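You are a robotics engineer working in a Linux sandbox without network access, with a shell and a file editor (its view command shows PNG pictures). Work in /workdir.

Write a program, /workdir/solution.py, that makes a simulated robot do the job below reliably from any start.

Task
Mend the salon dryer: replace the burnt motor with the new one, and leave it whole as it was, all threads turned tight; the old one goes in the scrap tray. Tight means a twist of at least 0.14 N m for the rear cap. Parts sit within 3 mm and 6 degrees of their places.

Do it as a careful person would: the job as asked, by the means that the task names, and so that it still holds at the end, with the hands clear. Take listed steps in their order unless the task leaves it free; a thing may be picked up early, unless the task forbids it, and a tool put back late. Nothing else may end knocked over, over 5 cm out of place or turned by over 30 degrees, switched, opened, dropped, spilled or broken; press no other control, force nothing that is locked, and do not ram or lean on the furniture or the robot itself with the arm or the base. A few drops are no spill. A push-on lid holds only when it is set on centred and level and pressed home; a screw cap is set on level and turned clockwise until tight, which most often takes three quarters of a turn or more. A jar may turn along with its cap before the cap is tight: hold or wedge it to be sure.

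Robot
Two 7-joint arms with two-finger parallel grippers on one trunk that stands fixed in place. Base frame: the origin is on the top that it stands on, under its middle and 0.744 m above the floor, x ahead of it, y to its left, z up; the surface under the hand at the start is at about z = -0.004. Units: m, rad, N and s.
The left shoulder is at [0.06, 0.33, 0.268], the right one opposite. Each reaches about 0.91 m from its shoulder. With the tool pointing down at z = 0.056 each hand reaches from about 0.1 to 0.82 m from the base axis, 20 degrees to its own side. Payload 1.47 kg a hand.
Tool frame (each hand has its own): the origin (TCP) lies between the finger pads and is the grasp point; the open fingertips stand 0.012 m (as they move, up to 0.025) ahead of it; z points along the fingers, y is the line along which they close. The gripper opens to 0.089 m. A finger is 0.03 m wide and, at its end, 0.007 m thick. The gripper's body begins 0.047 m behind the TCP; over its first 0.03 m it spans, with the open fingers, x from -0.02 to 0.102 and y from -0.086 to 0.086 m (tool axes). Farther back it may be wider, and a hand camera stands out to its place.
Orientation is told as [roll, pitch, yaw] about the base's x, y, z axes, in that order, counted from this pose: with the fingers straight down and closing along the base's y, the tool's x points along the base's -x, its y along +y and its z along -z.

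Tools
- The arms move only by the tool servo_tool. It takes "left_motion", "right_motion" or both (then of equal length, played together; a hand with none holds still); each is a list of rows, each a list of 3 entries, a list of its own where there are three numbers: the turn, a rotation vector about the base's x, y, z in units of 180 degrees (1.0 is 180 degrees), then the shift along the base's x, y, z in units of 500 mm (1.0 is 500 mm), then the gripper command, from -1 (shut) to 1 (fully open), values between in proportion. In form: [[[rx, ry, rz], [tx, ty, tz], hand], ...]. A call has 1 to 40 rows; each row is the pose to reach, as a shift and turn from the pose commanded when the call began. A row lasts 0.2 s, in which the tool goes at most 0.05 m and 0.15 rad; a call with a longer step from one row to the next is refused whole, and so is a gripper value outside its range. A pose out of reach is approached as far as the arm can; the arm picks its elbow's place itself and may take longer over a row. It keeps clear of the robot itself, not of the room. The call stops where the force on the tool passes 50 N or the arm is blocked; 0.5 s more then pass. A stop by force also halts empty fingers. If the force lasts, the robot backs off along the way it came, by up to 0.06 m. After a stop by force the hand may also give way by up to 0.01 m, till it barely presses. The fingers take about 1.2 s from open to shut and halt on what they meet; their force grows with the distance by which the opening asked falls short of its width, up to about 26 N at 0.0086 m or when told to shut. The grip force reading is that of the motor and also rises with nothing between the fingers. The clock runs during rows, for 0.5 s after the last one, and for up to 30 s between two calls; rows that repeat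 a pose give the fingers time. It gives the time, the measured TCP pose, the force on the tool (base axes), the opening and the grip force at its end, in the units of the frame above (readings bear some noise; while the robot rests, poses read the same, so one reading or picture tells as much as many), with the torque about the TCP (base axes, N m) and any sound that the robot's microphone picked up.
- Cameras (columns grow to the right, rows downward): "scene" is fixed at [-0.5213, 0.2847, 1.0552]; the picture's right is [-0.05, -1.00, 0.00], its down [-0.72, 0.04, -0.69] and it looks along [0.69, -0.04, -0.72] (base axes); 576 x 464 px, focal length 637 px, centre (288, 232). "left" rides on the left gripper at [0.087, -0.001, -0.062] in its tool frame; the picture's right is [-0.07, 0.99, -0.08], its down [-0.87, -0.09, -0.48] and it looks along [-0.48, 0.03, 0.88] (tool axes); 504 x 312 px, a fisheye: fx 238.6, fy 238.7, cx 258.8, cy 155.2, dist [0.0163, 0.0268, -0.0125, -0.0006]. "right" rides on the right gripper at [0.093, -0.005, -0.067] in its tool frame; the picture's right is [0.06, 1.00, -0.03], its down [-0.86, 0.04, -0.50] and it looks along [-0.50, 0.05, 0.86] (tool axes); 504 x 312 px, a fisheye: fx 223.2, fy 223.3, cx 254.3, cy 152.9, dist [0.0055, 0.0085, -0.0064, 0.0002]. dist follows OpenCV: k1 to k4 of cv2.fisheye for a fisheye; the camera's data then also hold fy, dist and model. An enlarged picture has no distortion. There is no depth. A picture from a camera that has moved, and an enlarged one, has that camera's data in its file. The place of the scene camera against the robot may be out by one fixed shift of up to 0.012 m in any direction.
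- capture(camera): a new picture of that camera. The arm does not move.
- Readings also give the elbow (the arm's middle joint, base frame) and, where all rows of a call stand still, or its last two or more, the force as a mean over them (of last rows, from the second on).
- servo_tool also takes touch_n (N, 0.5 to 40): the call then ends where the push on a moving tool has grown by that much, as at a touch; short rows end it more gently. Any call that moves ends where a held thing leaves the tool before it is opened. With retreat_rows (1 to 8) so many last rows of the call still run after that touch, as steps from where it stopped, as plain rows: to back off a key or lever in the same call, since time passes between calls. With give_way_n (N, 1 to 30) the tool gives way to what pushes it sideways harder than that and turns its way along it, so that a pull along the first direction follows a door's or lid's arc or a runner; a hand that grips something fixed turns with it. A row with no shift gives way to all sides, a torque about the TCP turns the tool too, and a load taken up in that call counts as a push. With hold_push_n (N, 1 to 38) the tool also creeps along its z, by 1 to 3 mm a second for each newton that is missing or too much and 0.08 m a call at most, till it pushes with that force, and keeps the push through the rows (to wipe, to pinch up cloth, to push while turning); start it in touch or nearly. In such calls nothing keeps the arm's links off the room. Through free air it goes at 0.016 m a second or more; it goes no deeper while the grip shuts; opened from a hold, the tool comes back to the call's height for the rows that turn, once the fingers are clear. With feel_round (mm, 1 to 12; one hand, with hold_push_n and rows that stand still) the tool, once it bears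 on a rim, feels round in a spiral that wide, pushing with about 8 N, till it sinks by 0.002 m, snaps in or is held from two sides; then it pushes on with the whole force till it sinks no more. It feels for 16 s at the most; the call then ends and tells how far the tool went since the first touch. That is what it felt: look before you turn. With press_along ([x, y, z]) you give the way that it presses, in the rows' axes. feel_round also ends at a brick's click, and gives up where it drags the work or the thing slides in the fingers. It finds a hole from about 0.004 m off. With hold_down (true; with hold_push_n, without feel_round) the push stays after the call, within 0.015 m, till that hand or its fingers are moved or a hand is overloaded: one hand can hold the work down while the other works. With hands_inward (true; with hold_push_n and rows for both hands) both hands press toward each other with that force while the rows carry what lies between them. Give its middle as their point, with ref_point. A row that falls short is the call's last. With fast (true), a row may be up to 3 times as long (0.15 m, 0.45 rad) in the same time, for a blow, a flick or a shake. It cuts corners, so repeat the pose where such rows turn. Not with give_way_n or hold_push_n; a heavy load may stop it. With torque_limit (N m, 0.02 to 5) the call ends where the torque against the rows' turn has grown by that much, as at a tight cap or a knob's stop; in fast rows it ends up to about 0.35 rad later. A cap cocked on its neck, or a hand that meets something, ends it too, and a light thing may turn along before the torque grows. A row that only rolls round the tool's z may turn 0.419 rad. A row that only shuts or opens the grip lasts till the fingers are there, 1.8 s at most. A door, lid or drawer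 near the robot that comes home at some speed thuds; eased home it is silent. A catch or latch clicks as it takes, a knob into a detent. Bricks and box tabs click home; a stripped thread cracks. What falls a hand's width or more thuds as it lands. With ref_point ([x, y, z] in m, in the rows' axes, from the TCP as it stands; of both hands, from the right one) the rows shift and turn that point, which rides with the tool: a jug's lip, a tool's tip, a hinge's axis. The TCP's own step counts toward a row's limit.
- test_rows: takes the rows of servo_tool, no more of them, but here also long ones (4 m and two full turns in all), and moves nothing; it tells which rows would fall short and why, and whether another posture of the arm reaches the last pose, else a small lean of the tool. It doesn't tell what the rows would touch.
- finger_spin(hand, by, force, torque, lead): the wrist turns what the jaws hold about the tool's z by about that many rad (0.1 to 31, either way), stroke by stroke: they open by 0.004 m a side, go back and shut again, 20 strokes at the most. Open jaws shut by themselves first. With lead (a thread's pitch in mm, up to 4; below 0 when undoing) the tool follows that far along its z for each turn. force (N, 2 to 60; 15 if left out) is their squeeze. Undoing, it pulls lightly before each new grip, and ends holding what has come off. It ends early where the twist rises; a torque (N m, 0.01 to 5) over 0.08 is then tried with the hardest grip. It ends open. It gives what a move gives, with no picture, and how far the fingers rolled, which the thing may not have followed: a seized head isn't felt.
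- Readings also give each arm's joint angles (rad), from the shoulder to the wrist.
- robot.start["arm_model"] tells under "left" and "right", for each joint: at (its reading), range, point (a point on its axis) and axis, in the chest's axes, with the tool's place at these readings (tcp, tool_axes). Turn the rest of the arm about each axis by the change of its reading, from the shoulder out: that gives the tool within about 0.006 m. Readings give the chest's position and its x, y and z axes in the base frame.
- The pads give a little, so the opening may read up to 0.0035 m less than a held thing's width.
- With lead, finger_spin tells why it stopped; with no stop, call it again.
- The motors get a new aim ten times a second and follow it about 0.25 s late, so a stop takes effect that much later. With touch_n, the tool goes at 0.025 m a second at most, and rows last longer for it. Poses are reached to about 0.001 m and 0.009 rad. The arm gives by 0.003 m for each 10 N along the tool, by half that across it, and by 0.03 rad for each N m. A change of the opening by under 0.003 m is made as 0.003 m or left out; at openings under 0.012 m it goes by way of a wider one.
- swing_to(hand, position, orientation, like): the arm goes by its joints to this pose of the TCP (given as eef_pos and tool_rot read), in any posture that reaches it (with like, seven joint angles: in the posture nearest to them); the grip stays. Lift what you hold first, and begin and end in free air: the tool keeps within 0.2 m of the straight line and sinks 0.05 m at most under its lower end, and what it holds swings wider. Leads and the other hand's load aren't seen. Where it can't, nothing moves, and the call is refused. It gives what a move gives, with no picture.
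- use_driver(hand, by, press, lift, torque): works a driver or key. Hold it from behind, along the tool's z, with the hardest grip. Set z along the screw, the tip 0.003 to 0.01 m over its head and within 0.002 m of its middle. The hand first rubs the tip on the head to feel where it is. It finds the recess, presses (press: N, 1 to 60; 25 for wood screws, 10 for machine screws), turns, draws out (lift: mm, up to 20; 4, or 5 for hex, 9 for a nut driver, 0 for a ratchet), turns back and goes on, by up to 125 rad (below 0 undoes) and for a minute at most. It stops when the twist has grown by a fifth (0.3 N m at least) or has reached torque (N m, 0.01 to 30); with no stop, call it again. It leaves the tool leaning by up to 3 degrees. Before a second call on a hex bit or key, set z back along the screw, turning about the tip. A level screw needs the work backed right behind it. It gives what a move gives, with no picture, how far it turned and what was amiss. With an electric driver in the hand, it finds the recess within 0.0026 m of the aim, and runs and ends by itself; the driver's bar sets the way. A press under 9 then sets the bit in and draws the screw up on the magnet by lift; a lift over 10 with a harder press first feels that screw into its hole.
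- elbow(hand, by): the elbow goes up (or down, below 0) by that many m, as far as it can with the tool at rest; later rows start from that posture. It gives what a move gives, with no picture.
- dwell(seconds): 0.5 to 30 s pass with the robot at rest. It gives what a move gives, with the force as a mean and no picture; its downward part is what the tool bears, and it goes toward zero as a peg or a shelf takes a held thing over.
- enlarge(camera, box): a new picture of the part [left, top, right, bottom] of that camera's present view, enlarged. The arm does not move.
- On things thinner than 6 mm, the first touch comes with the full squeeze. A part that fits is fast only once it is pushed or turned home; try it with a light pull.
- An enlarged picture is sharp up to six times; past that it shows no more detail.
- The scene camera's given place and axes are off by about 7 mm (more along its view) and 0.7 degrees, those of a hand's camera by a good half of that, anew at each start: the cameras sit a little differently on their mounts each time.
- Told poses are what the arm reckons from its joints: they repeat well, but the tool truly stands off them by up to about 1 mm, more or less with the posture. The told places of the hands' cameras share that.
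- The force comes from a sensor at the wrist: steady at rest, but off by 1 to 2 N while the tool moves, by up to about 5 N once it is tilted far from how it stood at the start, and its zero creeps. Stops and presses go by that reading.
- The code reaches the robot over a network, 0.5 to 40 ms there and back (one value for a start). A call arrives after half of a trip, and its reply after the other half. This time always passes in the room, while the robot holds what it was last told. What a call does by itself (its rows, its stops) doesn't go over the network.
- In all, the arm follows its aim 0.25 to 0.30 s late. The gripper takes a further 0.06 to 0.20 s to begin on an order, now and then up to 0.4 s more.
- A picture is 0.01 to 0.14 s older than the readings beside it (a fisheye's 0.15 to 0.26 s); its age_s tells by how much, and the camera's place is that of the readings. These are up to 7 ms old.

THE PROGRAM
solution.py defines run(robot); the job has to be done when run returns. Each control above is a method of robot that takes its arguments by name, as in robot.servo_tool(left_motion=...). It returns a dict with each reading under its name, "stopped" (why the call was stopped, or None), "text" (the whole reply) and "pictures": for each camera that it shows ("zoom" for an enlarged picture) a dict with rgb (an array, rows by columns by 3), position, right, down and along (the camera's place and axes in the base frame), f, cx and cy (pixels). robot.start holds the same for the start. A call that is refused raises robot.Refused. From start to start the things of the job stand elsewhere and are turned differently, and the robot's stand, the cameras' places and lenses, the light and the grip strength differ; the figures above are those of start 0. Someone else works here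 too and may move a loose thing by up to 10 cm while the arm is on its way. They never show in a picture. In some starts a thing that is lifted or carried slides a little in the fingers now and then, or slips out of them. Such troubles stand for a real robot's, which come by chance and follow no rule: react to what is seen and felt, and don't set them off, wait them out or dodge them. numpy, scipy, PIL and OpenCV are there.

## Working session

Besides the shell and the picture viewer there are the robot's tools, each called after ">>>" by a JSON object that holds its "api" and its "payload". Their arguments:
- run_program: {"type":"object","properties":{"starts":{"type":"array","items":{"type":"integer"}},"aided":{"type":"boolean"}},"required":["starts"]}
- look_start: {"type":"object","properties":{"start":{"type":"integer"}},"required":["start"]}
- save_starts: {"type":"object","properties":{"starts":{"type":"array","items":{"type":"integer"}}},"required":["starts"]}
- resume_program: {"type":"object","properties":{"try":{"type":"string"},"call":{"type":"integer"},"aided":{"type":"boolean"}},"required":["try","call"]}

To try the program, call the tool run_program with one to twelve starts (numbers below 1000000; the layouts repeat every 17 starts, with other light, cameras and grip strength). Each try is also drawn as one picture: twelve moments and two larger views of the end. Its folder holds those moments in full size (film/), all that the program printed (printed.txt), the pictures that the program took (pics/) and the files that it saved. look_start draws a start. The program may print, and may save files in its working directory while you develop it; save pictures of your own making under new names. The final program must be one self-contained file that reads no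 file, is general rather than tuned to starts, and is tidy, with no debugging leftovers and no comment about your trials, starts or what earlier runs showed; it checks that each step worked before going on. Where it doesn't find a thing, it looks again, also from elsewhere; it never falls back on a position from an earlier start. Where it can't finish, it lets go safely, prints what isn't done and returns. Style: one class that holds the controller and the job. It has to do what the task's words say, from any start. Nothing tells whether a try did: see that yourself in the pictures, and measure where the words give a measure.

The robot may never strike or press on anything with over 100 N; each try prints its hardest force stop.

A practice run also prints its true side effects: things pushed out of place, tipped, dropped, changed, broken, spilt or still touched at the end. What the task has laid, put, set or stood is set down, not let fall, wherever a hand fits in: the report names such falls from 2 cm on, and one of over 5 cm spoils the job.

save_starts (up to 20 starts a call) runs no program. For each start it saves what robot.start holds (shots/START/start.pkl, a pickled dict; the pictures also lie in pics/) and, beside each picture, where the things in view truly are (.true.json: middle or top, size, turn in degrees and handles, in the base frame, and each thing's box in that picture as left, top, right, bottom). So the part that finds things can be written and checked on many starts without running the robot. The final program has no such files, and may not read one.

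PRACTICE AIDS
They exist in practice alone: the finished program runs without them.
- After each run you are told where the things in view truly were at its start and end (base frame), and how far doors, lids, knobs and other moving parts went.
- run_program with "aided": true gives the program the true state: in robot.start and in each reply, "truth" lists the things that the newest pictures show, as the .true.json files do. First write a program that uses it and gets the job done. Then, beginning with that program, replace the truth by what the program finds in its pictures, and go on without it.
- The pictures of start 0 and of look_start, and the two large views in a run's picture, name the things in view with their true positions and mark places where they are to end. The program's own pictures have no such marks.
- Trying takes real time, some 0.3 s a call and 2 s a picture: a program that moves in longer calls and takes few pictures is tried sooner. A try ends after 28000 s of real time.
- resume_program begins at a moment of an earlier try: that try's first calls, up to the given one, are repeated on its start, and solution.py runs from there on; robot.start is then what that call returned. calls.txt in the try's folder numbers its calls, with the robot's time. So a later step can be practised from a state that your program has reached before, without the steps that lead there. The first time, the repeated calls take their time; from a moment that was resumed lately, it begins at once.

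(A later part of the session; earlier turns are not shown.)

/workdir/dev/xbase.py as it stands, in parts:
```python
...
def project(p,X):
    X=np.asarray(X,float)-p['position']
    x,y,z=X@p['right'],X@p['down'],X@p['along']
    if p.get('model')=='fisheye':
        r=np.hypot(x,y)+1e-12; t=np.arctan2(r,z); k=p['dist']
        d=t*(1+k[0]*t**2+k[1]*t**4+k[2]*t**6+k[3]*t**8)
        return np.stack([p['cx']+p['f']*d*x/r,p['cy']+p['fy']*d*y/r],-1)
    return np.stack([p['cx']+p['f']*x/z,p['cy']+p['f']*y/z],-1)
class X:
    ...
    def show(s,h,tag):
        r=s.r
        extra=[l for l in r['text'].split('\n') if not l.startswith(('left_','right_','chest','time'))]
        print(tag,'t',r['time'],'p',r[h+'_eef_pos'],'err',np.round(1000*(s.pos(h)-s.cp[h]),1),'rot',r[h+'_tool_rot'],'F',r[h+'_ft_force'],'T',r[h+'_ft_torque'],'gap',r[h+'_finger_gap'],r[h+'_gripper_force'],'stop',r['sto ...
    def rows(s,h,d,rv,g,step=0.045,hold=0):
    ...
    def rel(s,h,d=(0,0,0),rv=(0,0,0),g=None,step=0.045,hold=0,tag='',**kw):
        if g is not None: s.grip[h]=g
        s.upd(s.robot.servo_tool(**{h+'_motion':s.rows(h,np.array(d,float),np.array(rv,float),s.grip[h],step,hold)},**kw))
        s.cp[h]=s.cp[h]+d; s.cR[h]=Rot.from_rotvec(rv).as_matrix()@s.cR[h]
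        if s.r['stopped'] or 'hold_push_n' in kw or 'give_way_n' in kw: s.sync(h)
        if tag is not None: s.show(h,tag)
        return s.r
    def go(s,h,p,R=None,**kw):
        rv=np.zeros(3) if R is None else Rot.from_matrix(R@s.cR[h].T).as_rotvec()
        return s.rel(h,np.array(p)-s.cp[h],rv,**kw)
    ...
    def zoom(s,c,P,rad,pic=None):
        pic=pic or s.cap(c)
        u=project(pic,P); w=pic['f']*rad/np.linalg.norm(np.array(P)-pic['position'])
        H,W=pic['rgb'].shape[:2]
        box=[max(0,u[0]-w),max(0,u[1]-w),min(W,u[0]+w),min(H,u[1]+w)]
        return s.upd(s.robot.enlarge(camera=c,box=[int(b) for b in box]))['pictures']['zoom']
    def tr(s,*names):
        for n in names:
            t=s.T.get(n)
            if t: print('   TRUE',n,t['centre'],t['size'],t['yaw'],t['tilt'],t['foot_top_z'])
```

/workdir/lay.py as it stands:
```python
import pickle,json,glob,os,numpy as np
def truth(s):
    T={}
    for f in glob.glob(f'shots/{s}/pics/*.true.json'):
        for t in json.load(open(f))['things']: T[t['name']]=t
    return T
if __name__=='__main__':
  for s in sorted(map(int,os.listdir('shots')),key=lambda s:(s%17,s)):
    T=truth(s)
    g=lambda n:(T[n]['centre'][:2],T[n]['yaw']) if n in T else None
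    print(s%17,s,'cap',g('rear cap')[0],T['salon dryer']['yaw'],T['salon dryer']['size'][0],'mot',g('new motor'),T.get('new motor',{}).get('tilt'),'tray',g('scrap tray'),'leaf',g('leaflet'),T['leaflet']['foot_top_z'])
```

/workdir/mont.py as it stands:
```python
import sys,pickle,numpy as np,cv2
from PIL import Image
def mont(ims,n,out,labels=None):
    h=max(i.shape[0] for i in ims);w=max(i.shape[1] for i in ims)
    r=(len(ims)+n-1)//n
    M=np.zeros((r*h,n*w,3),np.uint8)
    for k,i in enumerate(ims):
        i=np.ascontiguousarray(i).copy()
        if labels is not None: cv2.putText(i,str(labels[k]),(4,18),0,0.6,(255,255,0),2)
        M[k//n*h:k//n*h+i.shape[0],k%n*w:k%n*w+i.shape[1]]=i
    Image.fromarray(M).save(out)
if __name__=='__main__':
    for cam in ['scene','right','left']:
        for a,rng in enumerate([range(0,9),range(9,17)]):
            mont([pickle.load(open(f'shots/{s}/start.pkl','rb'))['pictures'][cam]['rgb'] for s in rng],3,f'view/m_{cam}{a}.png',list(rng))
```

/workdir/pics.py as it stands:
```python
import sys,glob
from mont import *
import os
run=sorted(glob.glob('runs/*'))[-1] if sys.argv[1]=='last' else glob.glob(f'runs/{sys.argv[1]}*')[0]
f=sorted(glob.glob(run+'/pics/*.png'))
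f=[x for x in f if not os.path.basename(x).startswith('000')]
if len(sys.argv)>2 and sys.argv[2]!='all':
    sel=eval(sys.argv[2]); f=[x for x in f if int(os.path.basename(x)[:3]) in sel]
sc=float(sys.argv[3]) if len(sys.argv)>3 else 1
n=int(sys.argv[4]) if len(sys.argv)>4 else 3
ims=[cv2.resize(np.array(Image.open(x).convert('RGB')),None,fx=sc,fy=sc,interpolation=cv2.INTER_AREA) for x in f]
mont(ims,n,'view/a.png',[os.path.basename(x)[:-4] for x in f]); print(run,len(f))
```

>>> {"api": "run_program", "payload": {"starts": [4], "aided": true}}

```text
start 4: the program ran to its end; ended at 88 s after 62 calls; force stops 0; side effects: none; picture: runs/006_start4/film.png
truly, at the start (base frame, m): new motor middle [0.186, 0.085, 0.014], turned 172.0 degrees; lint filter middle [0.347, 0.214, 0.111], turned -90.0 degrees; rear cap middle [0.347, 0.214, 0.11], turned 43.0 degrees; scrap top [0.241, 0.384, -0.005], turned -119.0 degrees; salon dryer middle [0.347, 0.135, 0.048], turned -90.0 degrees; leaflet middle [0.601, 0.088, 0.13], turned -94.0 degrees; scrap tray middle [0.241, 0.384, 0.003], turned -119.0 degrees
truly, at the end (base frame, m): new motor middle [0.186, 0.085, 0.014], turned 172.0 degrees; lint filter middle [0.347, 0.214, 0.111], turned -90.0 degrees; rear cap middle [0.38, 0.36, 0.009], turned 118.0 degrees; scrap top [0.241, 0.384, -0.005], turned -119.0 degrees; salon dryer middle [0.347, 0.135, 0.048], turned -90.0 degrees; scrap tray middle [0.241, 0.384, 0.003], turned -119.0 degrees; leaflet middle [0.601, 0.088, 0.13], turned -94.0 degrees
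14, 0.1259] err [-0.1  0.   0.3] rot [-0.002, -0.001, -2.302] F [0.1, -0.2, 0.1] T [-0.03, 0.05, 0.0] gap 0.056 26.0 stop None []
   TRUE rear cap [0.347, 0.214, 0.113] [0.056, 0.056, 0.036] 55.0 0 [0.095, 0.131]
turn t 72.8 p [0.347, 0.2138, 0.1263] err [ 0.  -0.2  0.3] rot [0.0, -0.003, -1.651] F [0.1, -0.4, -0.5] T [0.0, 0.04, -0.01] gap 0.056 26.5 stop None []
   TRUE rear cap [0.347, 0.214, 0.114] [0.056, 0.056, 0.036] 92.0 0 [0.096, 0.132]
turn t 74.8 p [0.3468, 0.2139, 0.1264] err [-0.2 -0.1  0.1] rot [0.0, -0.005, -1.0] F [0.2, 0.0, -0.4] T [-0.03, 0.01, 0.0] gap 0.056 26.2 stop None []
   TRUE rear cap [0.346, 0.214, 0.114] [0.056, 0.056, 0.036] 130.0 0 [0.096, 0.132]
lift t 77.0 p [0.3467, 0.2144, 0.1669] err [-0.3  0.4  0.6] rot [0.0, -0.005, -1.0] F [0.0, 0.0, -0.5] T [0.0, 0.01, 0.0] gap 0.056 25.9 stop None []
   TRUE rear cap [0.347, 0.215, 0.155] [0.056, 0.056, 0.036] 130.0 0 [0.136, 0.173]
   TRUE salon dryer [0.347, 0.135, 0.048] [0.221, 0.063, 0.104] -90.0 0 [-0.005, 0.101]
   TRUE lint filter [0.347, 0.214, 0.111] [0.046, 0.046, 0.021] -90.0 0 [0.1, 0.121]
carry t 79.4 p [0.3803, 0.3596, 0.171] err [ 0.3 -0.4  1. ] rot [0.002, 0.003, -1.196] F [-0.1, 0.0, -0.5] T [0.01, 0.0, 0.0] gap 0.056 25.9 stop None []
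low t 81.4 p [0.3805, 0.3598, 0.0407] err [ 0.5 -0.2  0.7] rot [0.002, 0.003, -1.196] F [0.1, -0.1, -0.5] T [0.01, 0.02, -0.01] gap 0.056 25.9 stop None []
touch t 83.1 p [0.3807, 0.3601, 0.0215] err [0. 0. 0.] rot [0.002, 0.003, -1.196] F [0.1, -0.1, 0.8] T [0.0, 0.03, 0.0] gap 0.056 26.1 stop stopped in row 1 (left hand): the force on the tool changed by as much as was asked; the commanded pose now lies on the row's line, as far along as the tool got ["stopped in row 1 (left hand): the force on the tool changed by as much as was asked; the commanded pose now lies on the row's line, as far along as the tool got"]
   TRUE rear cap [0.38, 0.36, 0.009] [0.056, 0.056, 0.036] 118.0 0 [-0.008, 0.027]
open t 84.5 p [0.3802, 0.3602, 0.0214] err [-0.5  0.1 -0.1] rot [0.002, 0.003, -1.196] F [0.0, -0.2, -0.3] T [0.03, 0.01, -0.01] gap 0.0888 0.1 stop None []
up t 85.9 p [0.3795, 0.3596, 0.1803] err [-0.5 -0.4  0.3] rot [0.004, -0.004, -1.197] F [0.0, 0.1, -0.2] T [-0.01, 0.01, -0.01] gap 0.0888 0.1 stop None []
   TRUE rear cap [0.38, 0.36, 0.009] [0.056, 0.056, 0.036] 118.0 0 [-0.008, 0.027]
over t 87.3 p [0.3456, 0.2139, 0.1804] err [-1.4 -0.1  0.4] rot [0.002, 0.0, -1.197] F [0.0, 0.0, 0.0] T [-0.01, 0.01, 0.0] gap 0.0888 0.1 stop None []
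```

```bash
cd /workdir; head -64 $(ls -d runs/*|tail -1)/printed.txt | sed 's/stop None \[\]//'; python3 pics.py last all 0.8 4
```

```text
park t 2.6 p [0.3507, -0.1996, 0.3597] err [ 0.7  0.4 -0.3] rot [0.0, 0.0, 0.0] F [0.0, 0.3, -0.1] T [-0.03, 0.0, 0.0] gap 0.0888 0.0 
above t 5.4 p [0.3461, 0.2133, 0.2503] err [-0.9 -0.7  0.3] rot [0.001, 0.002, -1.499] F [-0.1, -0.1, 0.0] T [0.01, 0.0, 0.0] gap 0.0888 0.0 
[-0.363, -0.717, 0.602, 2.478, 0.394, 1.306, 1.648]
dwell t 6.4 p [0.3467, 0.2141, 0.25] err [-0.3  0.1  0. ] rot [0.002, 0.0, -1.496] F [-0.2, 0.2, 0.0] T [-0.04, -0.02, 0.0] gap 0.0888 0.1 
dwell t 9.0 p [0.3467, 0.2141, 0.2501] err [-0.3  0.1  0.1] rot [0.002, 0.0, -1.496] F [-0.1, 0.3, 0.0] T [-0.05, -0.01, 0.0] gap 0.0888 0.1 
zero t 9.8 p [0.3467, 0.2141, 0.2501] err [-0.3  0.1  0.1] rot [0.002, 0.0, -1.496] F [-0.2, 0.2, -0.1] T [-0.03, -0.02, 0.0] gap 0.0888 0.1 
zero t 10.6 p [0.3467, 0.2141, 0.2501] err [-0.3  0.1  0.1] rot [0.002, 0.0, -1.496] F [-0.1, 0.3, 0.0] T [-0.04, -0.01, 0.0] gap 0.0888 0.0 
(0.0003, 0, 0) t 11.6 p [0.3467, 0.2141, 0.2501] err [-0.6  0.1  0.1] rot [0.002, 0.0, -1.496] F [-0.2, 0.2, 0.0] T [-0.03, -0.02, 0.0] gap 0.0888 0.1 
(0.0003, 0, 0) t 12.5 p [0.3481, 0.214, 0.2504] err [0.5 0.  0.4] rot [0.002, 0.0, -1.496] F [0.1, 0.3, 0.3] T [-0.05, 0.01, 0.0] gap 0.0888 0.1 
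(0.0003, 0, 0) t 13.5 p [0.3481, 0.214, 0.2503] err [0.2 0.  0.3] rot [0.002, 0.0, -1.496] F [0.1, 0.3, 0.2] T [-0.04, 0.01, 0.0] gap 0.0888 0.0 
(0.0003, 0, 0) t 14.5 p [0.3481, 0.214, 0.2503] err [-0.1  0.   0.3] rot [0.002, 0.0, -1.496] F [0.1, 0.3, 0.2] T [-0.04, 0.02, 0.0] gap 0.0888 0.1 
(-0.0003, 0, 0) t 15.5 p [0.3481, 0.214, 0.2503] err [0.2 0.  0.3] rot [0.002, 0.0, -1.496] F [0.0, 0.2, 0.2] T [-0.04, 0.0, 0.0] gap 0.0888 0.1 
(-0.0003, 0, 0) t 16.5 p [0.3481, 0.214, 0.2503] err [0.5 0.  0.3] rot [0.002, 0.0, -1.496] F [0.1, 0.3, 0.3] T [-0.05, 0.01, 0.0] gap 0.0888 0.0 
(-0.0003, 0, 0) t 17.5 p [0.3481, 0.214, 0.2503] err [0.8 0.  0.3] rot [0.002, 0.0, -1.496] F [0.1, 0.3, 0.2] T [-0.04, 0.02, 0.0] gap 0.0888 0.1 
(-0.0003, 0, 0) t 18.5 p [0.3466, 0.214, 0.2502] err [-0.4  0.   0.2] rot [0.002, 0.0, -1.496] F [0.0, 0.4, 0.1] T [-0.06, 0.0, -0.01] gap 0.0888 0.1 
(0, 0, -0.01) t 19.5 p [0.3468, 0.2143, 0.2404] err [-0.2  0.3  0.4] rot [0.002, 0.0, -1.496] F [0.2, 0.1, 0.1] T [-0.02, 0.04, 0.01] gap 0.0888 0.0 
(0, 0, -0.01) t 20.5 p [0.3471, 0.2142, 0.2301] err [0.1 0.2 0.1] rot [0.002, 0.0, -1.496] F [0.3, 0.3, 0.0] T [-0.05, 0.05, 0.0] gap 0.0888 0.0 
(0, 0, -0.01) t 21.5 p [0.3467, 0.2135, 0.2204] err [-0.3 -0.5  0.4] rot [0.002, 0.0, -1.496] F [0.2, 0.2, -0.1] T [-0.03, 0.04, 0.0] gap 0.0888 0.0 
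(0, 0, 0.01) t 22.4 p [0.3471, 0.2145, 0.2301] err [0.1 0.5 0.1] rot [0.002, 0.0, -1.496] F [0.3, 0.5, 0.1] T [-0.07, 0.04, 0.0] gap 0.0888 0.1 
(0, 0, 0.01) t 23.4 p [0.3467, 0.2147, 0.24] err [-0.3  0.7  0. ] rot [0.002, 0.0, -1.496] F [0.0, 0.3, 0.1] T [-0.04, 0.01, -0.01] gap 0.0888 0.1 
(0, 0.005, 0) t 24.4 p [0.3471, 0.2191, 0.2399] err [ 0.1  0.1 -0.1] rot [0.002, 0.0, -1.496] F [0.1, 0.4, -0.2] T [-0.07, 0.02, 0.0] gap 0.0888 0.0 
(0, -0.005, 0) t 25.4 p [0.3472, 0.214, 0.2397] err [ 0.2  0.  -0.3] rot [0.002, 0.0, -1.496] F [0.0, 0.5, -0.1] T [-0.08, 0.01, -0.01] gap 0.0888 0.0 
above t 29.0 p [0.347, 0.2143, 0.1681] err [0.  0.3 0.1] rot [0.0, -0.002, 2.681] F [0.2, 0.0, 0.3] T [0.0, 0.03, 0.0] gap 0.0888 0.1 
[0.099, -0.501, 0.278, 2.674, 0.161, 0.962, -0.211]
down t 31.4 p [0.3472, 0.2143, 0.1217] err [ 0.2  0.3 -0.3] rot [0.0, -0.002, 2.684] F [0.2, 0.2, 0.1] T [-0.04, 0.03, 0.0] gap 0.0888 0.0 
grip t 33.6 p [0.3471, 0.2144, 0.1218] err [ 0.1  0.4 -0.2] rot [0.0, -0.002, 2.684] F [0.0, 0.2, 0.5] T [-0.04, 0.02, 0.0] gap 0.056 26.1 
   TRUE rear cap [0.347, 0.214, 0.11] [0.056, 0.056, 0.036] 43.0 0 [0.092, 0.128]
   TRUE salon dryer [0.347, 0.135, 0.048] [0.221, 0.063, 0.104] -90.0 0 [-0.005, 0.101]
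turn t 34.9 p [0.3471, 0.2144, 0.1218] err [ 0.1  0.4 -0.2] rot [0.0, -0.002, 2.7] F [-0.2, 0.1, 0.2] T [-0.03, -0.01, -0.01] gap 0.056 26.4 
   TRUE rear cap [0.347, 0.214, 0.11] [0.056, 0.056, 0.036] 44.0 0 [0.092, 0.128]
turn t 36.1 p [0.3471, 0.2143, 0.1218] err [ 0.1  0.3 -0.2] rot [0.0, -0.001, 2.721] F [-0.2, 0.1, 0.2] T [-0.02, -0.01, -0.02] gap 0.056 26.7 
   TRUE rear cap [0.347, 0.214, 0.11] [0.056, 0.056, 0.036] 45.0 0 [0.092, 0.128]
turn t 37.3 p [0.3471, 0.2143, 0.1219] err [ 0.1  0.3 -0.2] rot [0.0, -0.002, 2.786] F [-0.1, 0.2, 0.3] T [-0.04, 0.02, -0.01] gap 0.056 25.8 
   TRUE rear cap [0.347, 0.214, 0.11] [0.056, 0.056, 0.036] 49.0 0 [0.092, 0.129]
turn t 38.9 p [0.3471, 0.2142, 0.122] err [ 0.1  0.2 -0.2] rot [0.0, -0.002, 3.084] F [0.0, 0.0, 0.1] T [-0.02, 0.01, 0.01] gap 0.056 26.8 
   TRUE rear cap [0.347, 0.214, 0.111] [0.056, 0.056, 0.036] 66.0 0 [0.092, 0.129]
turn t 41.5 p [0.3471, 0.2138, 0.1224] err [ 0.1 -0.2 -0.4] rot [0.003, 0.002, -2.205] F [0.0, 0.0, 0.1] T [-0.05, 0.01, 0.01] gap 0.056 26.6 
   TRUE rear cap [0.347, 0.214, 0.111] [0.056, 0.056, 0.036] 123.0 0 [0.093, 0.129]
turn t 44.3 p [0.347, 0.2143, 0.1229] err [ 0.   0.3 -0.5] rot [0.006, -0.002, -1.003] F [1.1, 0.2, -3.2] T [0.13, -0.12, 0.0] gap 0.056 26.1 
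   TRUE rear cap [0.347, 0.215, 0.112] [0.056, 0.056, 0.036] -169.0 0 [0.094, 0.129]
open t 45.5 p [0.3472, 0.2145, 0.124] err [0.2 0.5 0.6] rot [0.006, -0.003, -1.003] F [0.1, 0.3, -0.2] T [-0.06, 0.02, -0.01] gap 0.0712 0.2 
   TRUE rear cap [0.347, 0.214, 0.112] [0.056, 0.056, 0.036] -169.0 0 [0.094, 0.13]
back t 49.9 p [0.3472, 0.2138, 0.1235] err [ 0.2 -0.2  0.1] rot [-0.002, -0.001, 2.684] F [0.3, 0.0, -0.1] T [-0.01, 0.04, -0.01] gap 0.0712 0.0 
grip t 51.6 p [0.3473, 0.2139, 0.1236] err [ 0.3 -0.1  0.2] rot [-0.004, -0.001, 2.684] F [0.1, 0.0, 0.2] T [-0.01, 0.03, -0.01] gap 0.0564 26.2 
turn t 53.6 p [0.3474, 0.2142, 0.1239] err [0.4 0.2 0.1] rot [-0.004, 0.002, -2.95] F [-0.2, 0.0, -0.1] T [0.0, -0.01, -0.01] gap 0.0564 26.5 
   TRUE rear cap [0.347, 0.214, 0.112] [0.056, 0.056, 0.036] -131.0 0 [0.094, 0.13]
turn t 55.6 p [0.3473, 0.2142, 0.1241] err [ 0.3  0.2 -0.1] rot [0.0, 0.002, -2.304] F [1.0, 0.7, -0.1] T [0.09, -0.04, 0.01] gap 0.0564 26.7 
   TRUE rear cap [0.347, 0.214, 0.112] [0.056, 0.056, 0.036] -94.0 0 [0.094, 0.13]
turn t 57.6 p [0.347, 0.2143, 0.1244] err [ 0.   0.3 -0.1] rot [0.002, 0.004, -1.653] F [0.0, 0.0, -0.1] T [-0.01, 0.02, 0.01] gap 0.0564 26.5 
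   TRUE rear cap [0.347, 0.214, 0.112] [0.056, 0.056, 0.036] -57.0 0 [0.094, 0.131]
turn t 59.6 p [0.3468, 0.2144, 0.1249] err [-0.2  0.4  0. ] rot [0.004, 0.003, -0.997] F [0.1, 0.2, -0.1] T [0.06, -0.03, 0.01] gap 0.0564 26.3 
   TRUE rear cap [0.347, 0.214, 0.113] [0.056, 0.056, 0.036] -19.0 0 [0.095, 0.131]
open t 60.5 p [0.3468, 0.2144, 0.1248] err [-0.2  0.4 -0.1] rot [0.004, 0.003, -0.997] F [0.1, 0.2, 0.1] T [-0.03, 0.02, 0.0] gap 0.0712 0.2 
   TRUE rear cap [0.347, 0.214, 0.113] [0.056, 0.056, 0.036] -19.0 0 [0.095, 0.131]
back t 64.9 p [0.3467, 0.2142, 0.1253] err [-0.3  0.2  0.4] rot [-0.002, -0.002, 2.681] F [0.2, -0.2, -0.1] T [0.02, 0.03, 0.0] gap 0.0712 0.0 
grip t 66.9 p [0.3466, 0.214, 0.1253] err [-0.4  0.   0.4] rot [-0.002, -0.002, 2.681] F [0.0, -0.5, 0.2] T [0.04, 0.0, 0.0] gap 0.056 26.2 
turn t 68.9 p [0.3465, 0.2138, 0.1255] err [-0.5 -0.2  0.2] rot [-0.004, 0.0, -2.949] F [-0.2, -0.2, -0.1] T [-0.03, 0.01, -0.01] gap 0.056 25.8 
   TRUE rear cap [0.347, 0.214, 0.113] [0.056, 0.056, 0.036] 18.0 0 [0.095, 0.131]
turn t 70.9 p [0.3469, 0.214, 0.1259] err [-0.1  0.   0.3] rot [-0.002, -0.001, -2.302] F [0.1, -0.2, 0.1] T [-0.03, 0.05, 0.0] gap 0.056 26.0 
   TRUE rear cap [0.347, 0.214, 0.113] [0.056, 0.056, 0.036] 55.0 0 [0.095, 0.131]
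turn t 72.8 p [0.347, 0.2138, 0.1263] err [ 0.  -0.2  0.3] rot [0.0, -0.003, -1.651] F [0.1, -0.4, -0.5] T [0.0, 0.04, -0.01] gap 0.056 26.5 
   TRUE rear cap [0.347, 0.214, 0.114] [0.056, 0.056, 0.036] 92.0 0 [0.096, 0.132]
turn t 74.8 p [0.3468, 0.2139, 0.1264] err [-0.2 -0.1  0.1] rot [0.0, -0.005, -1.0] F [0.2, 0.0, -0.4] T [-0.03, 0.01, 0.0] gap 0.056 26.2 
   TRUE rear cap [0.346, 0.214, 0.114] [0.056, 0.056, 0.036] 130.0 0 [0.096, 0.132]
runs/006_start4 11
```

View /workdir/view/a.png

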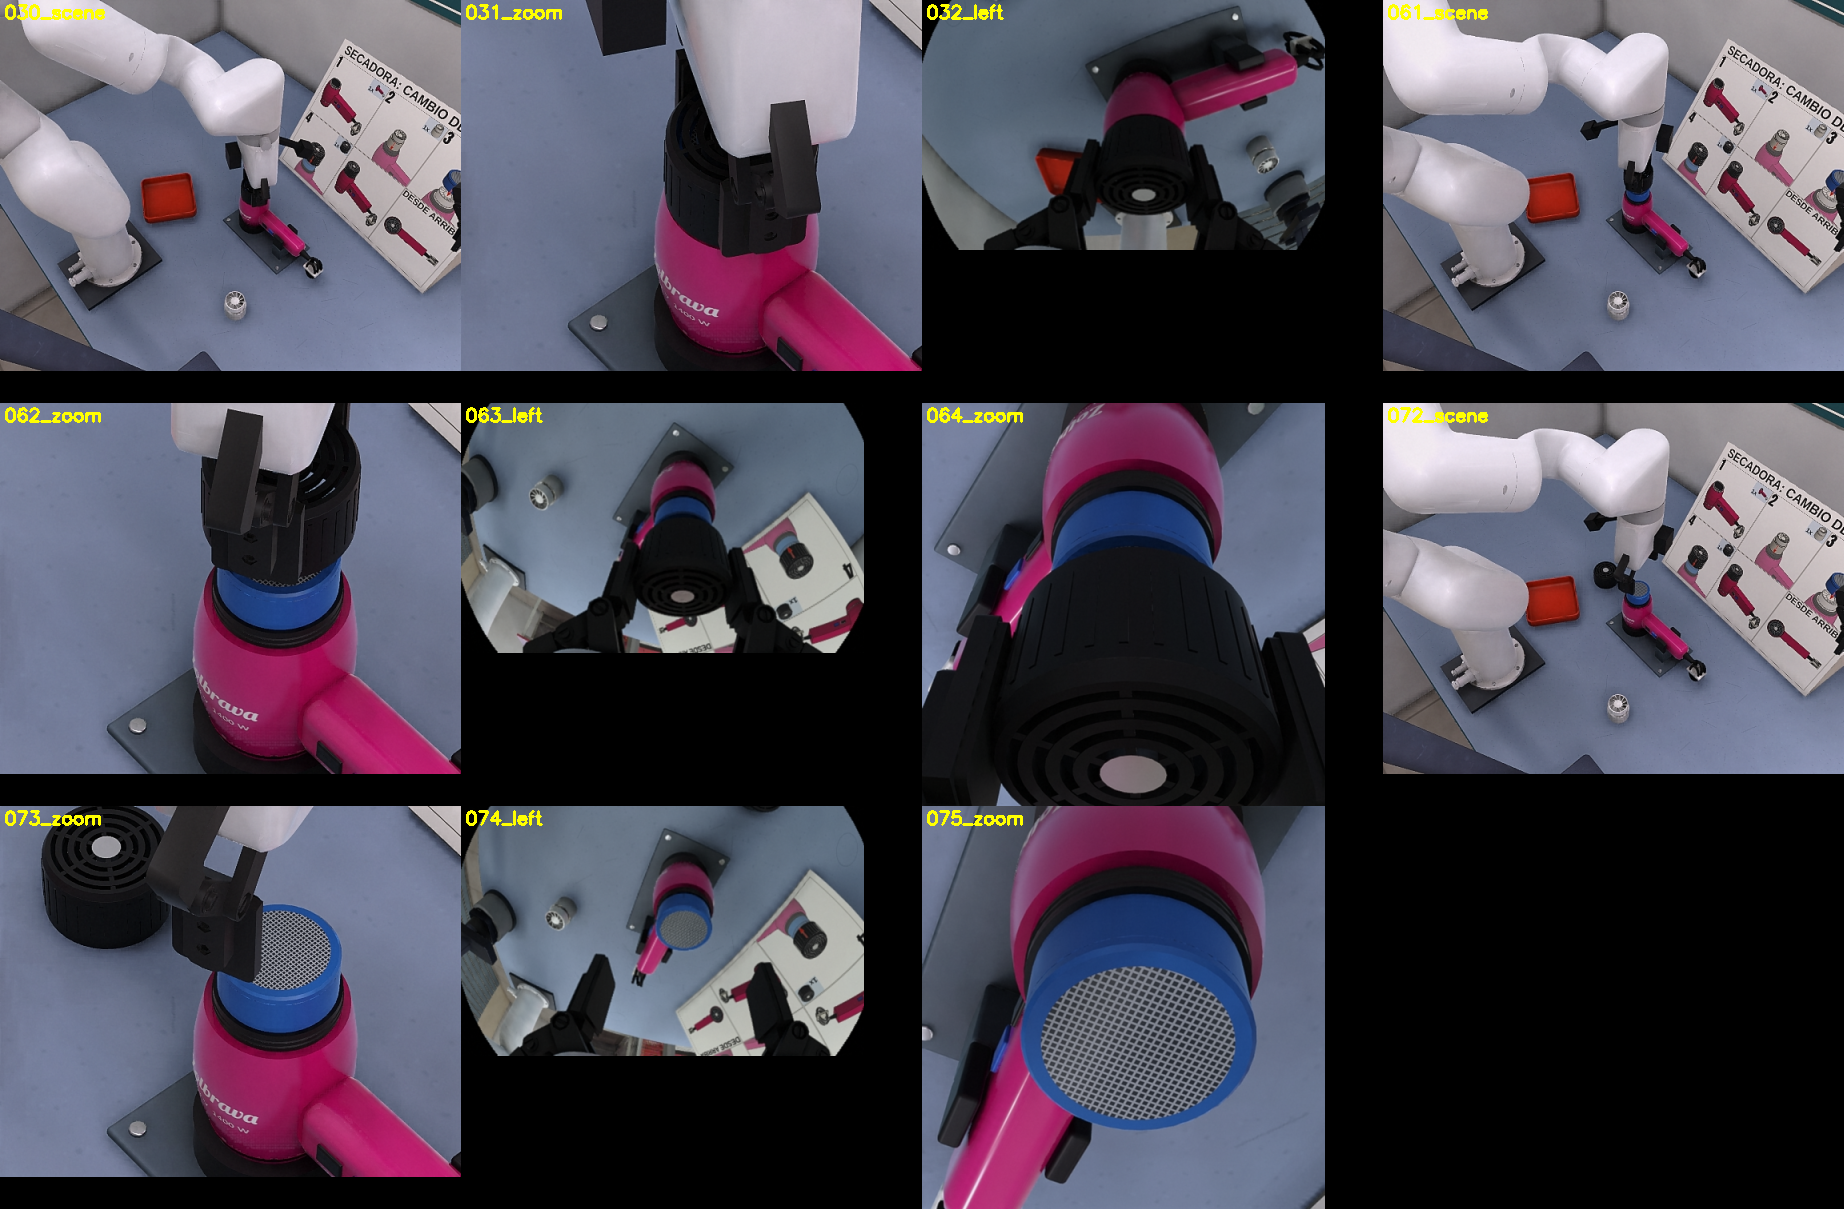

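```bash
cd /workdir/dev; sed -i "s/'stop',r\['stopped'\],\[e for e in extra if 'joints allow' not in e\]/[e[:200] for e in extra if 'joints allow' not in e]/" xbase.py; cat > x1.py <<'E'
def run(robot):
    x=X(robot);h='left'
    c=np.array([0.347,0.214,0.11]); top=0.121
    x.go(h,[c[0],c[1],0.16],tag='down',g=0.6)
    x.go(h,[c[0],c[1],top+0.007],tag='down',touch_n=5)
    x.rel(h,g=-1,tag='grip');x.tr('lint filter')
    x.zoom('scene',c,0.05)
    x.rel(h,(0,0,0.002),tag='lift',hold=2); x.tr('salon dryer','lint filter')
    x.rel(h,(0,0,0.002),tag='lift',hold=2); x.tr('salon dryer','lint filter')
    x.rel(h,(0,0,0.03),touch_n=8,tag='lift'); x.zoom(h,c+[0,0,0.01],0.05);x.tr('salon dryer','lint filter','burnt motor')
    x.go(h,[0.40,0.46,0.17],tag='carry')
    x.go(h,[0.40,0.46,0.04],tag='low')
    x.go(h,[0.40,0.46,0.0],touch_n=3,tag='touch');x.tr('lint filter')
    x.rel(h,g=0.6,tag='open')
    x.go(h,[0.40,0.46,0.18],tag='up');x.tr('lint filter')
    x.go(h,[c[0],c[1],0.17],tag='over')
    x.zoom('scene',c,0.05);x.zoom(h,c,0.04);x.tr('burnt motor')
    top=x.T['burnt motor']['foot_top_z'][1]
    x.go(h,[c[0],c[1],top+0.011],tag='down',touch_n=5)
    x.rel(h,g=-1,tag='grip');x.tr('burnt motor')
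    x.zoom('scene',c,0.05);x.zoom(h,c,0.04)
    for k in range(5):
        x.rel(h,(0,0,0.002),tag='lift',hold=2); x.tr('salon dryer','burnt motor')
    x.rel(h,(0,0,0.035),touch_n=8,tag='lift'); x.zoom(h,c+[0,0,0.01],0.05);x.tr('salon dryer','burnt motor')
    x.zoom('scene',c,0.05)
    x.go(h,[0.241,0.384,0.17],tag='carry')
    x.go(h,[0.241,0.384,0.07],tag='low')
    x.go(h,[0.241,0.384,0.0],touch_n=3,tag='touch');x.tr('burnt motor')
    x.rel(h,g=0.3,tag='open')
    x.go(h,[0.241,0.384,0.17],tag='up');x.tr('burnt motor')
    x.go(h,[c[0],c[1],0.17],tag='over')
    x.zoom('scene',c,0.05);x.zoom(h,c,0.04)
    x.go(h,[c[0]+0.03,c[1]-0.06,0.2],tag='over');x.zoom(h,c,0.04)
E
cat xbase.py x1.py > ../solution.py
```

```text
(no output)
```

>>> {"api": "resume_program", "payload": {"try": "006_start4", "call": 58, "aided": true}}

```text
start 4: the program ran to its end; ended at 134 s after 49 calls; force stops 0; side effects: none; picture: runs/007_start4/film.png
truly, at the start (base frame, m): new motor middle [0.186, 0.085, 0.014], turned 172.0 degrees; lint filter middle [0.347, 0.214, 0.111], turned -90.0 degrees; rear cap middle [0.347, 0.214, 0.11], turned 43.0 degrees; scrap top [0.241, 0.384, -0.005], turned -119.0 degrees; salon dryer middle [0.347, 0.135, 0.048], turned -90.0 degrees; leaflet middle [0.601, 0.088, 0.13], turned -94.0 degrees; scrap tray middle [0.241, 0.384, 0.003], turned -119.0 degrees
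truly, at the end (base frame, m): new motor middle [0.186, 0.085, 0.014], turned 172.0 degrees; lint filter middle [0.401, 0.459, 0.002], turned -90.0 degrees; rear cap middle [0.38, 0.36, 0.009], turned 118.0 degrees; burnt motor middle [0.348, 0.213, 0.117], turned -90.0 degrees; scrap top [0.223, 0.377, -0.005], turned -119.0 degrees; salon dryer middle [0.347, 0.135, 0.048], turned -90.0 degrees; leaflet middle [0.601, 0.088, 0.13], turned -94.0 degrees; scrap tray middle [0.223, 0.377, 0.003], turned -119.0 degrees
E burnt motor [0.347, 0.213, 0.099] [0.041, 0.041, 0.044] -90.0 0 [0.077, 0.121]
lift t 117.6 p [0.3474, 0.2147, 0.1337] err [ 0.4  0.7 -1.3] rot [0.0, 0.0, -1.197] F [-0.2, -1.3, -4.1] T [-0.01, 0.01, -0.01] gap 0.0364 26.2 []
   TRUE salon dryer [0.347, 0.135, 0.05] [0.221, 0.063, 0.104] -90.0 1 [-0.005, 0.104]
   TRUE burnt motor [0.347, 0.214, 0.101] [0.041, 0.041, 0.044] -90.0 0 [0.078, 0.123]
lift t 118.8 p [0.3473, 0.2143, 0.1357] err [ 0.3  0.3 -1.3] rot [0.0, -0.002, -1.197] F [0.2, -1.4, -4.1] T [-0.03, 0.03, -0.02] gap 0.0364 26.0 []
   TRUE salon dryer [0.347, 0.135, 0.049] [0.221, 0.063, 0.104] -90.0 1 [-0.006, 0.104]
   TRUE burnt motor [0.347, 0.214, 0.103] [0.041, 0.041, 0.044] -90.0 0 [0.08, 0.125]
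lift t 120.7 p [0.3474, 0.2144, 0.1729] err [0. 0. 0.] rot [0.003, -0.002, -1.197] F [-0.1, 0.2, -0.3] T [-0.03, -0.01, -0.01] gap 0.022 1.0 ['stopped in row 1 (left hand): the held thing left the tool; the commanded pose is now the measured one']
   TRUE salon dryer [0.347, 0.135, 0.048] [0.221, 0.063, 0.104] -90.0 0 [-0.005, 0.101]
   TRUE burnt motor [0.348, 0.213, 0.117] [0.041, 0.041, 0.044] -90.0 1 [0.094, 0.139]
carry t 122.6 p [0.2403, 0.3833, 0.1696] err [-0.7 -0.7 -0.4] rot [0.002, -0.004, -1.197] F [-0.2, 0.0, -0.3] T [-0.01, -0.01, -0.01] gap 0.0 19.9 []
low t 124.8 p [0.2412, 0.3839, 0.0697] err [ 0.2 -0.1 -0.3] rot [-0.002, 0.0, -1.197] F [-0.4, -0.1, -0.2] T [0.03, -0.04, 0.0] gap 0.0 19.1 []
touch t 127.8 p [0.2414, 0.3837, 0.0195] err [0. 0. 0.] rot [0.002, 0.0, -1.197] F [0.0, 0.2, 0.7] T [-0.01, -0.01, -0.01] gap 0.0 21.1 ["stopped in row 2 (left hand): the force on the tool changed by as much as was asked; the commanded pose now lies on the row's line, as far along as the tool got"]
   TRUE burnt motor [0.348, 0.213, 0.117] [0.041, 0.041, 0.044] -90.0 1 [0.094, 0.139]
open t 129.5 p [0.241, 0.3832, 0.0192] err [-0.4 -0.5 -0.3] rot [0.003, 0.0, -1.197] F [-0.2, -0.1, -0.3] T [0.01, -0.02, -0.01] gap 0.0576 0.0 []
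up t 130.9 p [0.2403, 0.3836, 0.17] err [-0.7 -0.4  0. ] rot [0.007, 0.0, -1.197] F [-0.4, 0.3, -0.4] T [-0.04, -0.04, 0.0] gap 0.0576 0.0 []
   TRUE burnt motor [0.348, 0.213, 0.117] [0.041, 0.041, 0.044] -90.0 1 [0.094, 0.139]
over t 132.6 p [0.3464, 0.2133, 0.1702] err [-0.6 -0.7  0.2] rot [0.004, 0.001, -1.197] F [0.0, -0.3, -0.5] T [0.03, 0.01, -0.02] gap 0.0576 0.0 []
over t 133.8 p [0.3763, 0.1534, 0.2001] err [-0.7 -0.6  0.1] rot [0.004, 0.001, -1.197] F [0.2, -0.1, 0.1] T [0.0, 0.02, -0.01] gap 0.0576 0.1 []
```

```bash
cd /workdir; head -34 $(ls -d runs/*|tail -1)/printed.txt | sed 's/stop None \[\]//'; python3 - <<'E'
import glob
from mont import *
run=sorted(glob.glob('runs/*'))[-1]
f=sorted(glob.glob(run+'/pics/*zoom.png'))
mont([cv2.resize(np.array(Image.open(x).convert('RGB')),None,fx=.75,fy=.75) for x in f],4,'view/a.png',[x[-12:-4] for x in f])
E
```

```text
down t 88.6 p [0.3474, 0.2143, 0.1597] err [ 0.4  0.3 -0.3] rot [0.002, 0.0, -1.197] F [-0.1, -0.1, 0.0] T [0.02, -0.01, 0.0] gap 0.0708 0.0 []
down t 90.5 p [0.3478, 0.2141, 0.1281] err [0.8 0.1 0.1] rot [0.002, 0.0, -1.197] F [0.3, 0.0, -0.2] T [0.0, 0.05, -0.01] gap 0.0708 0.1 []
grip t 92.6 p [0.3474, 0.2143, 0.1278] err [ 0.4  0.3 -0.2] rot [0.002, 0.0, -1.197] F [-0.2, 0.1, 0.1] T [-0.03, 0.02, 0.0] gap 0.0456 25.8 []
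   TRUE lint filter [0.347, 0.214, 0.111] [0.046, 0.046, 0.021] -90.0 0 [0.1, 0.122]
lift t 94.0 p [0.347, 0.2145, 0.1291] err [ 0.   0.5 -0.9] rot [0.002, 0.0, -1.197] F [-0.1, -0.2, -1.9] T [0.03, 0.04, -0.01] gap 0.0456 26.4 []
   TRUE salon dryer [0.347, 0.135, 0.048] [0.221, 0.063, 0.104] -90.0 0 [-0.005, 0.101]
   TRUE lint filter [0.347, 0.214, 0.113] [0.046, 0.046, 0.021] -90.0 0 [0.102, 0.123]
lift t 95.1 p [0.3477, 0.2138, 0.1315] err [ 0.7 -0.2 -0.5] rot [0.002, 0.0, -1.197] F [-0.3, 0.9, -1.2] T [0.02, -0.01, -0.01] gap 0.0456 25.5 []
   TRUE salon dryer [0.347, 0.135, 0.048] [0.221, 0.063, 0.104] -90.0 0 [-0.005, 0.101]
   TRUE lint filter [0.348, 0.213, 0.115] [0.046, 0.046, 0.021] -90.0 0 [0.104, 0.126]
lift t 96.9 p [0.3479, 0.2139, 0.1618] err [ 0.9 -0.1 -0.2] rot [0.002, 0.0, -1.197] F [-0.1, 0.0, -0.5] T [0.0, -0.01, 0.0] gap 0.0456 26.4 []
   TRUE salon dryer [0.347, 0.135, 0.048] [0.221, 0.063, 0.104] -90.0 0 [-0.005, 0.101]
   TRUE lint filter [0.348, 0.213, 0.145] [0.046, 0.046, 0.021] -90.0 0 [0.135, 0.156]
   TRUE burnt motor [0.348, 0.214, 0.094] [0.041, 0.041, 0.044] -90.0 0 [0.072, 0.116]
carry t 99.6 p [0.4006, 0.4591, 0.1692] err [ 0.6 -0.9 -0.8] rot [0.002, 0.0, -1.197] F [-0.5, -0.2, -0.3] T [0.02, -0.06, -0.01] gap 0.0456 25.8 []
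low t 101.6 p [0.4004, 0.4597, 0.04] err [ 0.4 -0.3 -0. ] rot [0.002, 0.0, -1.197] F [0.0, -0.1, -0.5] T [0.02, -0.02, -0.01] gap 0.0456 25.6 []
touch t 103.4 p [0.4004, 0.4601, 0.0184] err [0. 0. 0.] rot [0.002, 0.0, -1.197] F [-0.2, 0.2, 0.2] T [-0.01, -0.01, -0.01] gap 0.0456 26.3 ["stopped in row 1 (left hand): the force on the tool changed by as much as was asked; the commanded pose now lies on the row's line, as far along as the tool got"]
   TRUE lint filter [0.4, 0.459, 0.002] [0.046, 0.046, 0.021] -90.0 0 [-0.008, 0.012]
open t 104.8 p [0.4004, 0.46, 0.0183] err [ 0.  -0.1 -0.1] rot [0.002, 0.0, -1.197] F [0.0, 0.0, -0.3] T [0.0, 0.01, -0.01] gap 0.0716 0.1 []
up t 106.2 p [0.3999, 0.4601, 0.1802] err [-0.1  0.1  0.2] rot [0.004, 0.0, -1.197] F [0.1, -0.2, -0.3] T [0.03, 0.02, -0.01] gap 0.0716 0.0 []
   TRUE lint filter [0.401, 0.459, 0.002] [0.046, 0.046, 0.021] -90.0 0 [-0.008, 0.012]
over t 108.0 p [0.3468, 0.2143, 0.1698] err [-0.2  0.3 -0.2] rot [0.004, 0.003, -1.197] F [0.0, 0.1, -0.2] T [-0.02, 0.0, -0.02] gap 0.0716 0.0 []
   TRUE burnt motor [0.348, 0.214, 0.094] [0.041, 0.041, 0.044] -90.0 0 [0.072, 0.116]
down t 110.5 p [0.3468, 0.2147, 0.1269] err [-0.2  0.7 -0.1] rot [0.0, 0.0, -1.197] F [-0.1, -0.1, -0.2] T [0.01, -0.01, 0.0] gap 0.0716 0.0 []
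grip t 112.6 p [0.3469, 0.2147, 0.127] err [-0.1  0.7  0. ] rot [0.0, 0.0, -1.197] F [0.1, -0.3, -0.1] T [0.03, -0.02, 0.0] gap 0.0364 26.4 []
   TRUE burnt motor [0.347, 0.214, 0.094] [0.041, 0.041, 0.044] -90.0 0 [0.072, 0.116]
lift t 114.0 p [0.3466, 0.2146, 0.1278] err [-0.4  0.6 -1.2] rot [0.0, 0.0, -1.197] F [-0.5, -0.2, -2.9] T [0.02, -0.01, -0.03] gap 0.0364 26.3 []
   TRUE salon dryer [0.347, 0.135, 0.048] [0.221, 0.063, 0.104] -90.0 1 [-0.005, 0.102]
   TRUE burnt motor [0.347, 0.214, 0.095] [0.041, 0.041, 0.044] -90.0 0 [0.073, 0.117]
lift t 115.2 p [0.3468, 0.2143, 0.1299] err [-0.2  0.3 -1.1] rot [0.0, 0.0, -1.197] F [-0.3, -0.9, -3.9] T [-0.02, -0.02, -0.02] gap 0.0364 26.5 []
   TRUE salon dryer [0.347, 0.135, 0.049] [0.221, 0.063, 0.104] -90.0 1 [-0.006, 0.104]
   TRUE burnt motor [0.347, 0.213, 0.097] [0.041, 0.041, 0.044] -90.0 0 [0.075, 0.119]
lift t 116.4 p [0.3465, 0.2141, 0.132] err [-0.5  0.1 -1. ] rot [0.0, 0.0, -1.197] F [-0.3, -1.1, -4.1] T [-0.07, 0.0, -0.01] gap 0.0364 26.2 []
   TRUE salon dryer [0.347, 0.135, 0.049] [0.221, 0.063, 0.104] -90.0 2 [-0.006, 0.104]
```

View /workdir/view/a.png

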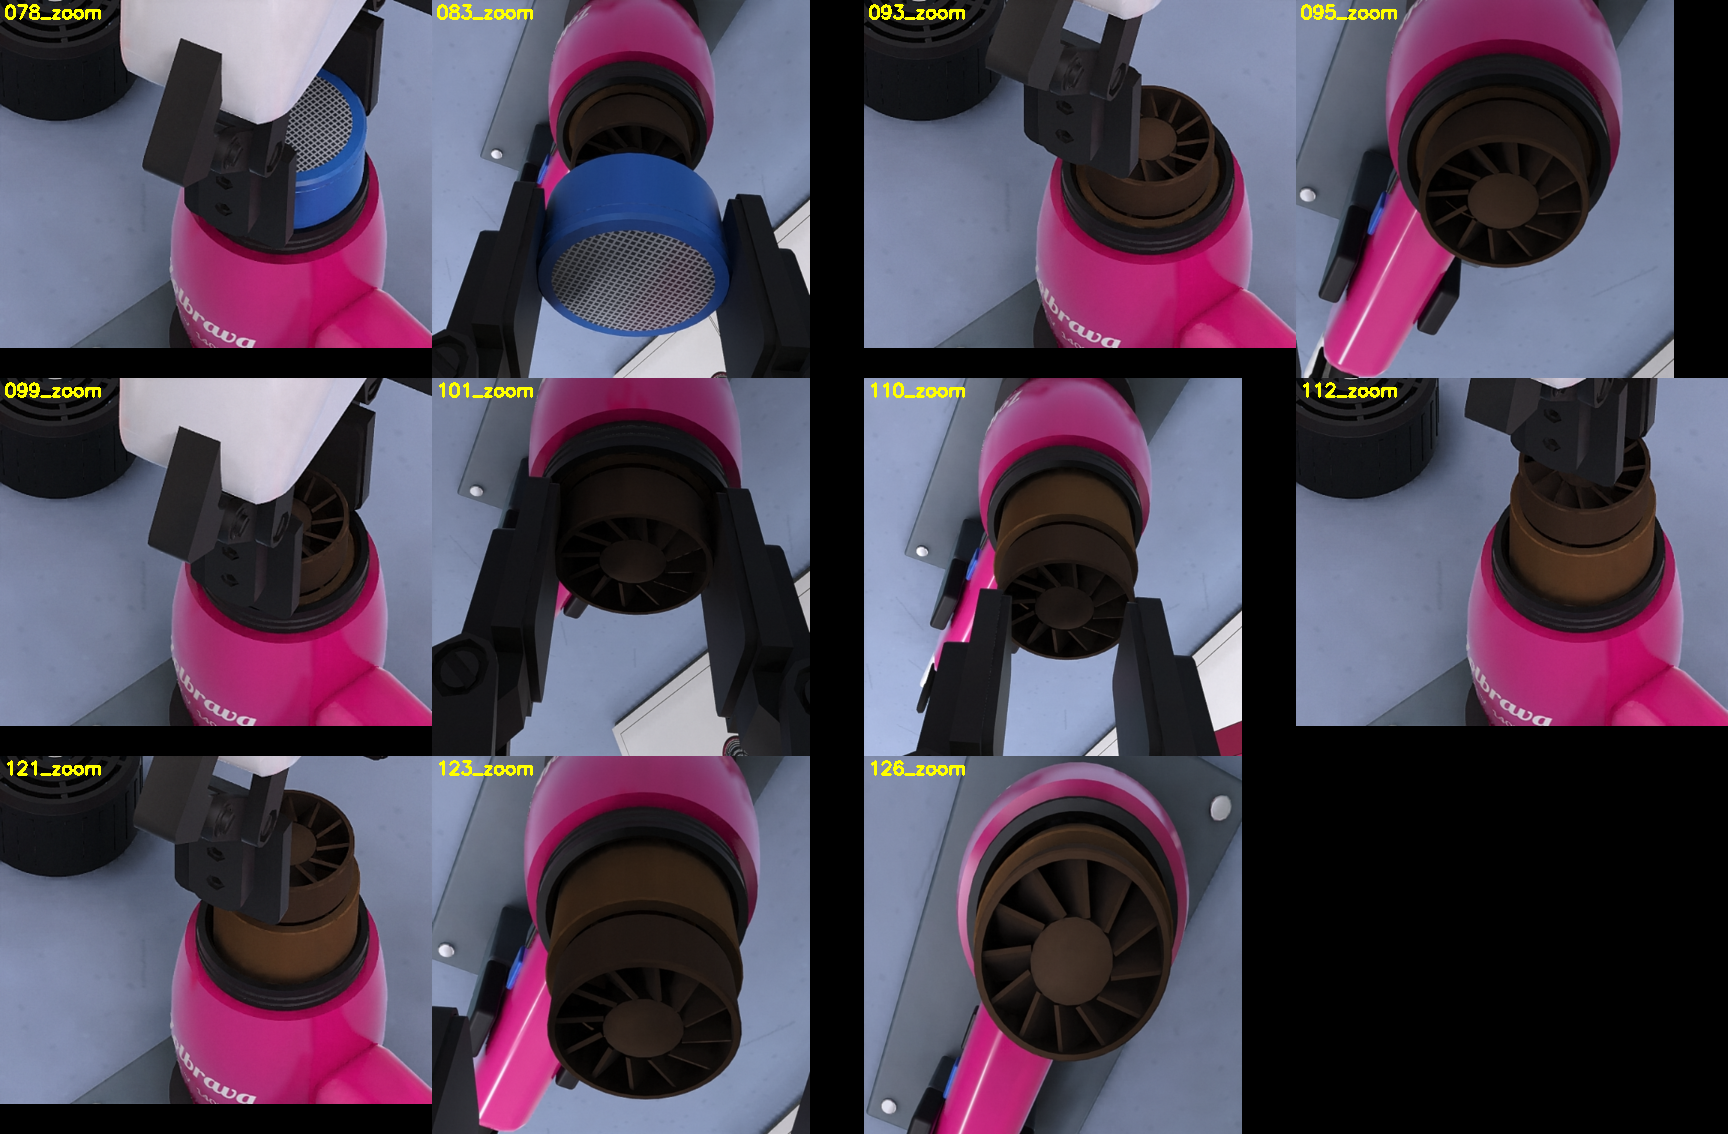

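```bash
cd /workdir; cat > topd.py <<'E'
import sys;sys.path.insert(0,'dev')
from xbase import *
from mont import *
from lay import truth
ims=[]
res=0.005
xs=np.arange(1.1,-0.4,-res);ys=np.arange(1.1,-0.8,-res)
G=np.stack(np.meshgrid(xs,ys,indexing='ij')+(np.zeros((len(xs),len(ys))),),-1)
px=lambda p:(int((1.1-p[1])/res),int((1.1-p[0])/res))
for s in range(17):
    d=pickle.load(open(f'shots/{s}/start.pkl','rb'))
    out=np.zeros(G.shape,np.uint8)
    for c in ['left','right','scene']:
        p=d['pictures'][c];u=project(p,G).astype(np.float32)
        im=cv2.remap(p['rgb'],u[...,0],u[...,1],1)
        m=cv2.remap(np.ones(p['rgb'].shape[:2],np.uint8),u[...,0],u[...,1],0)>0
        out[m]=im[m]
    for q in [(0.06,0.33),(0.06,-0.33),(0,0)]: cv2.circle(out,px(q),12,(255,255,0),1)
    for h in ['left','right']: cv2.circle(out,px(d[h+'_eef_pos']),4,(0,255,0),-1)
    t=truth(s)['leaflet'];a=np.radians(t['yaw']);e=np.array([np.cos(a),np.sin(a)]);n=np.array([-e[1],e[0]])
    cv2.polylines(out,[np.array([px(np.array(t['centre'][:2])+e*i*t['size'][0]/2+n*j*t['size'][1]/2) for i,j in[(1,1),(1,-1),(-1,-1),(-1,1)]])],True,(255,0,0),1)
    ims.append(out)
mont(ims,5,'view/a.png',range(17))
E
python3 topd.py
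```

```text
(no output)
```

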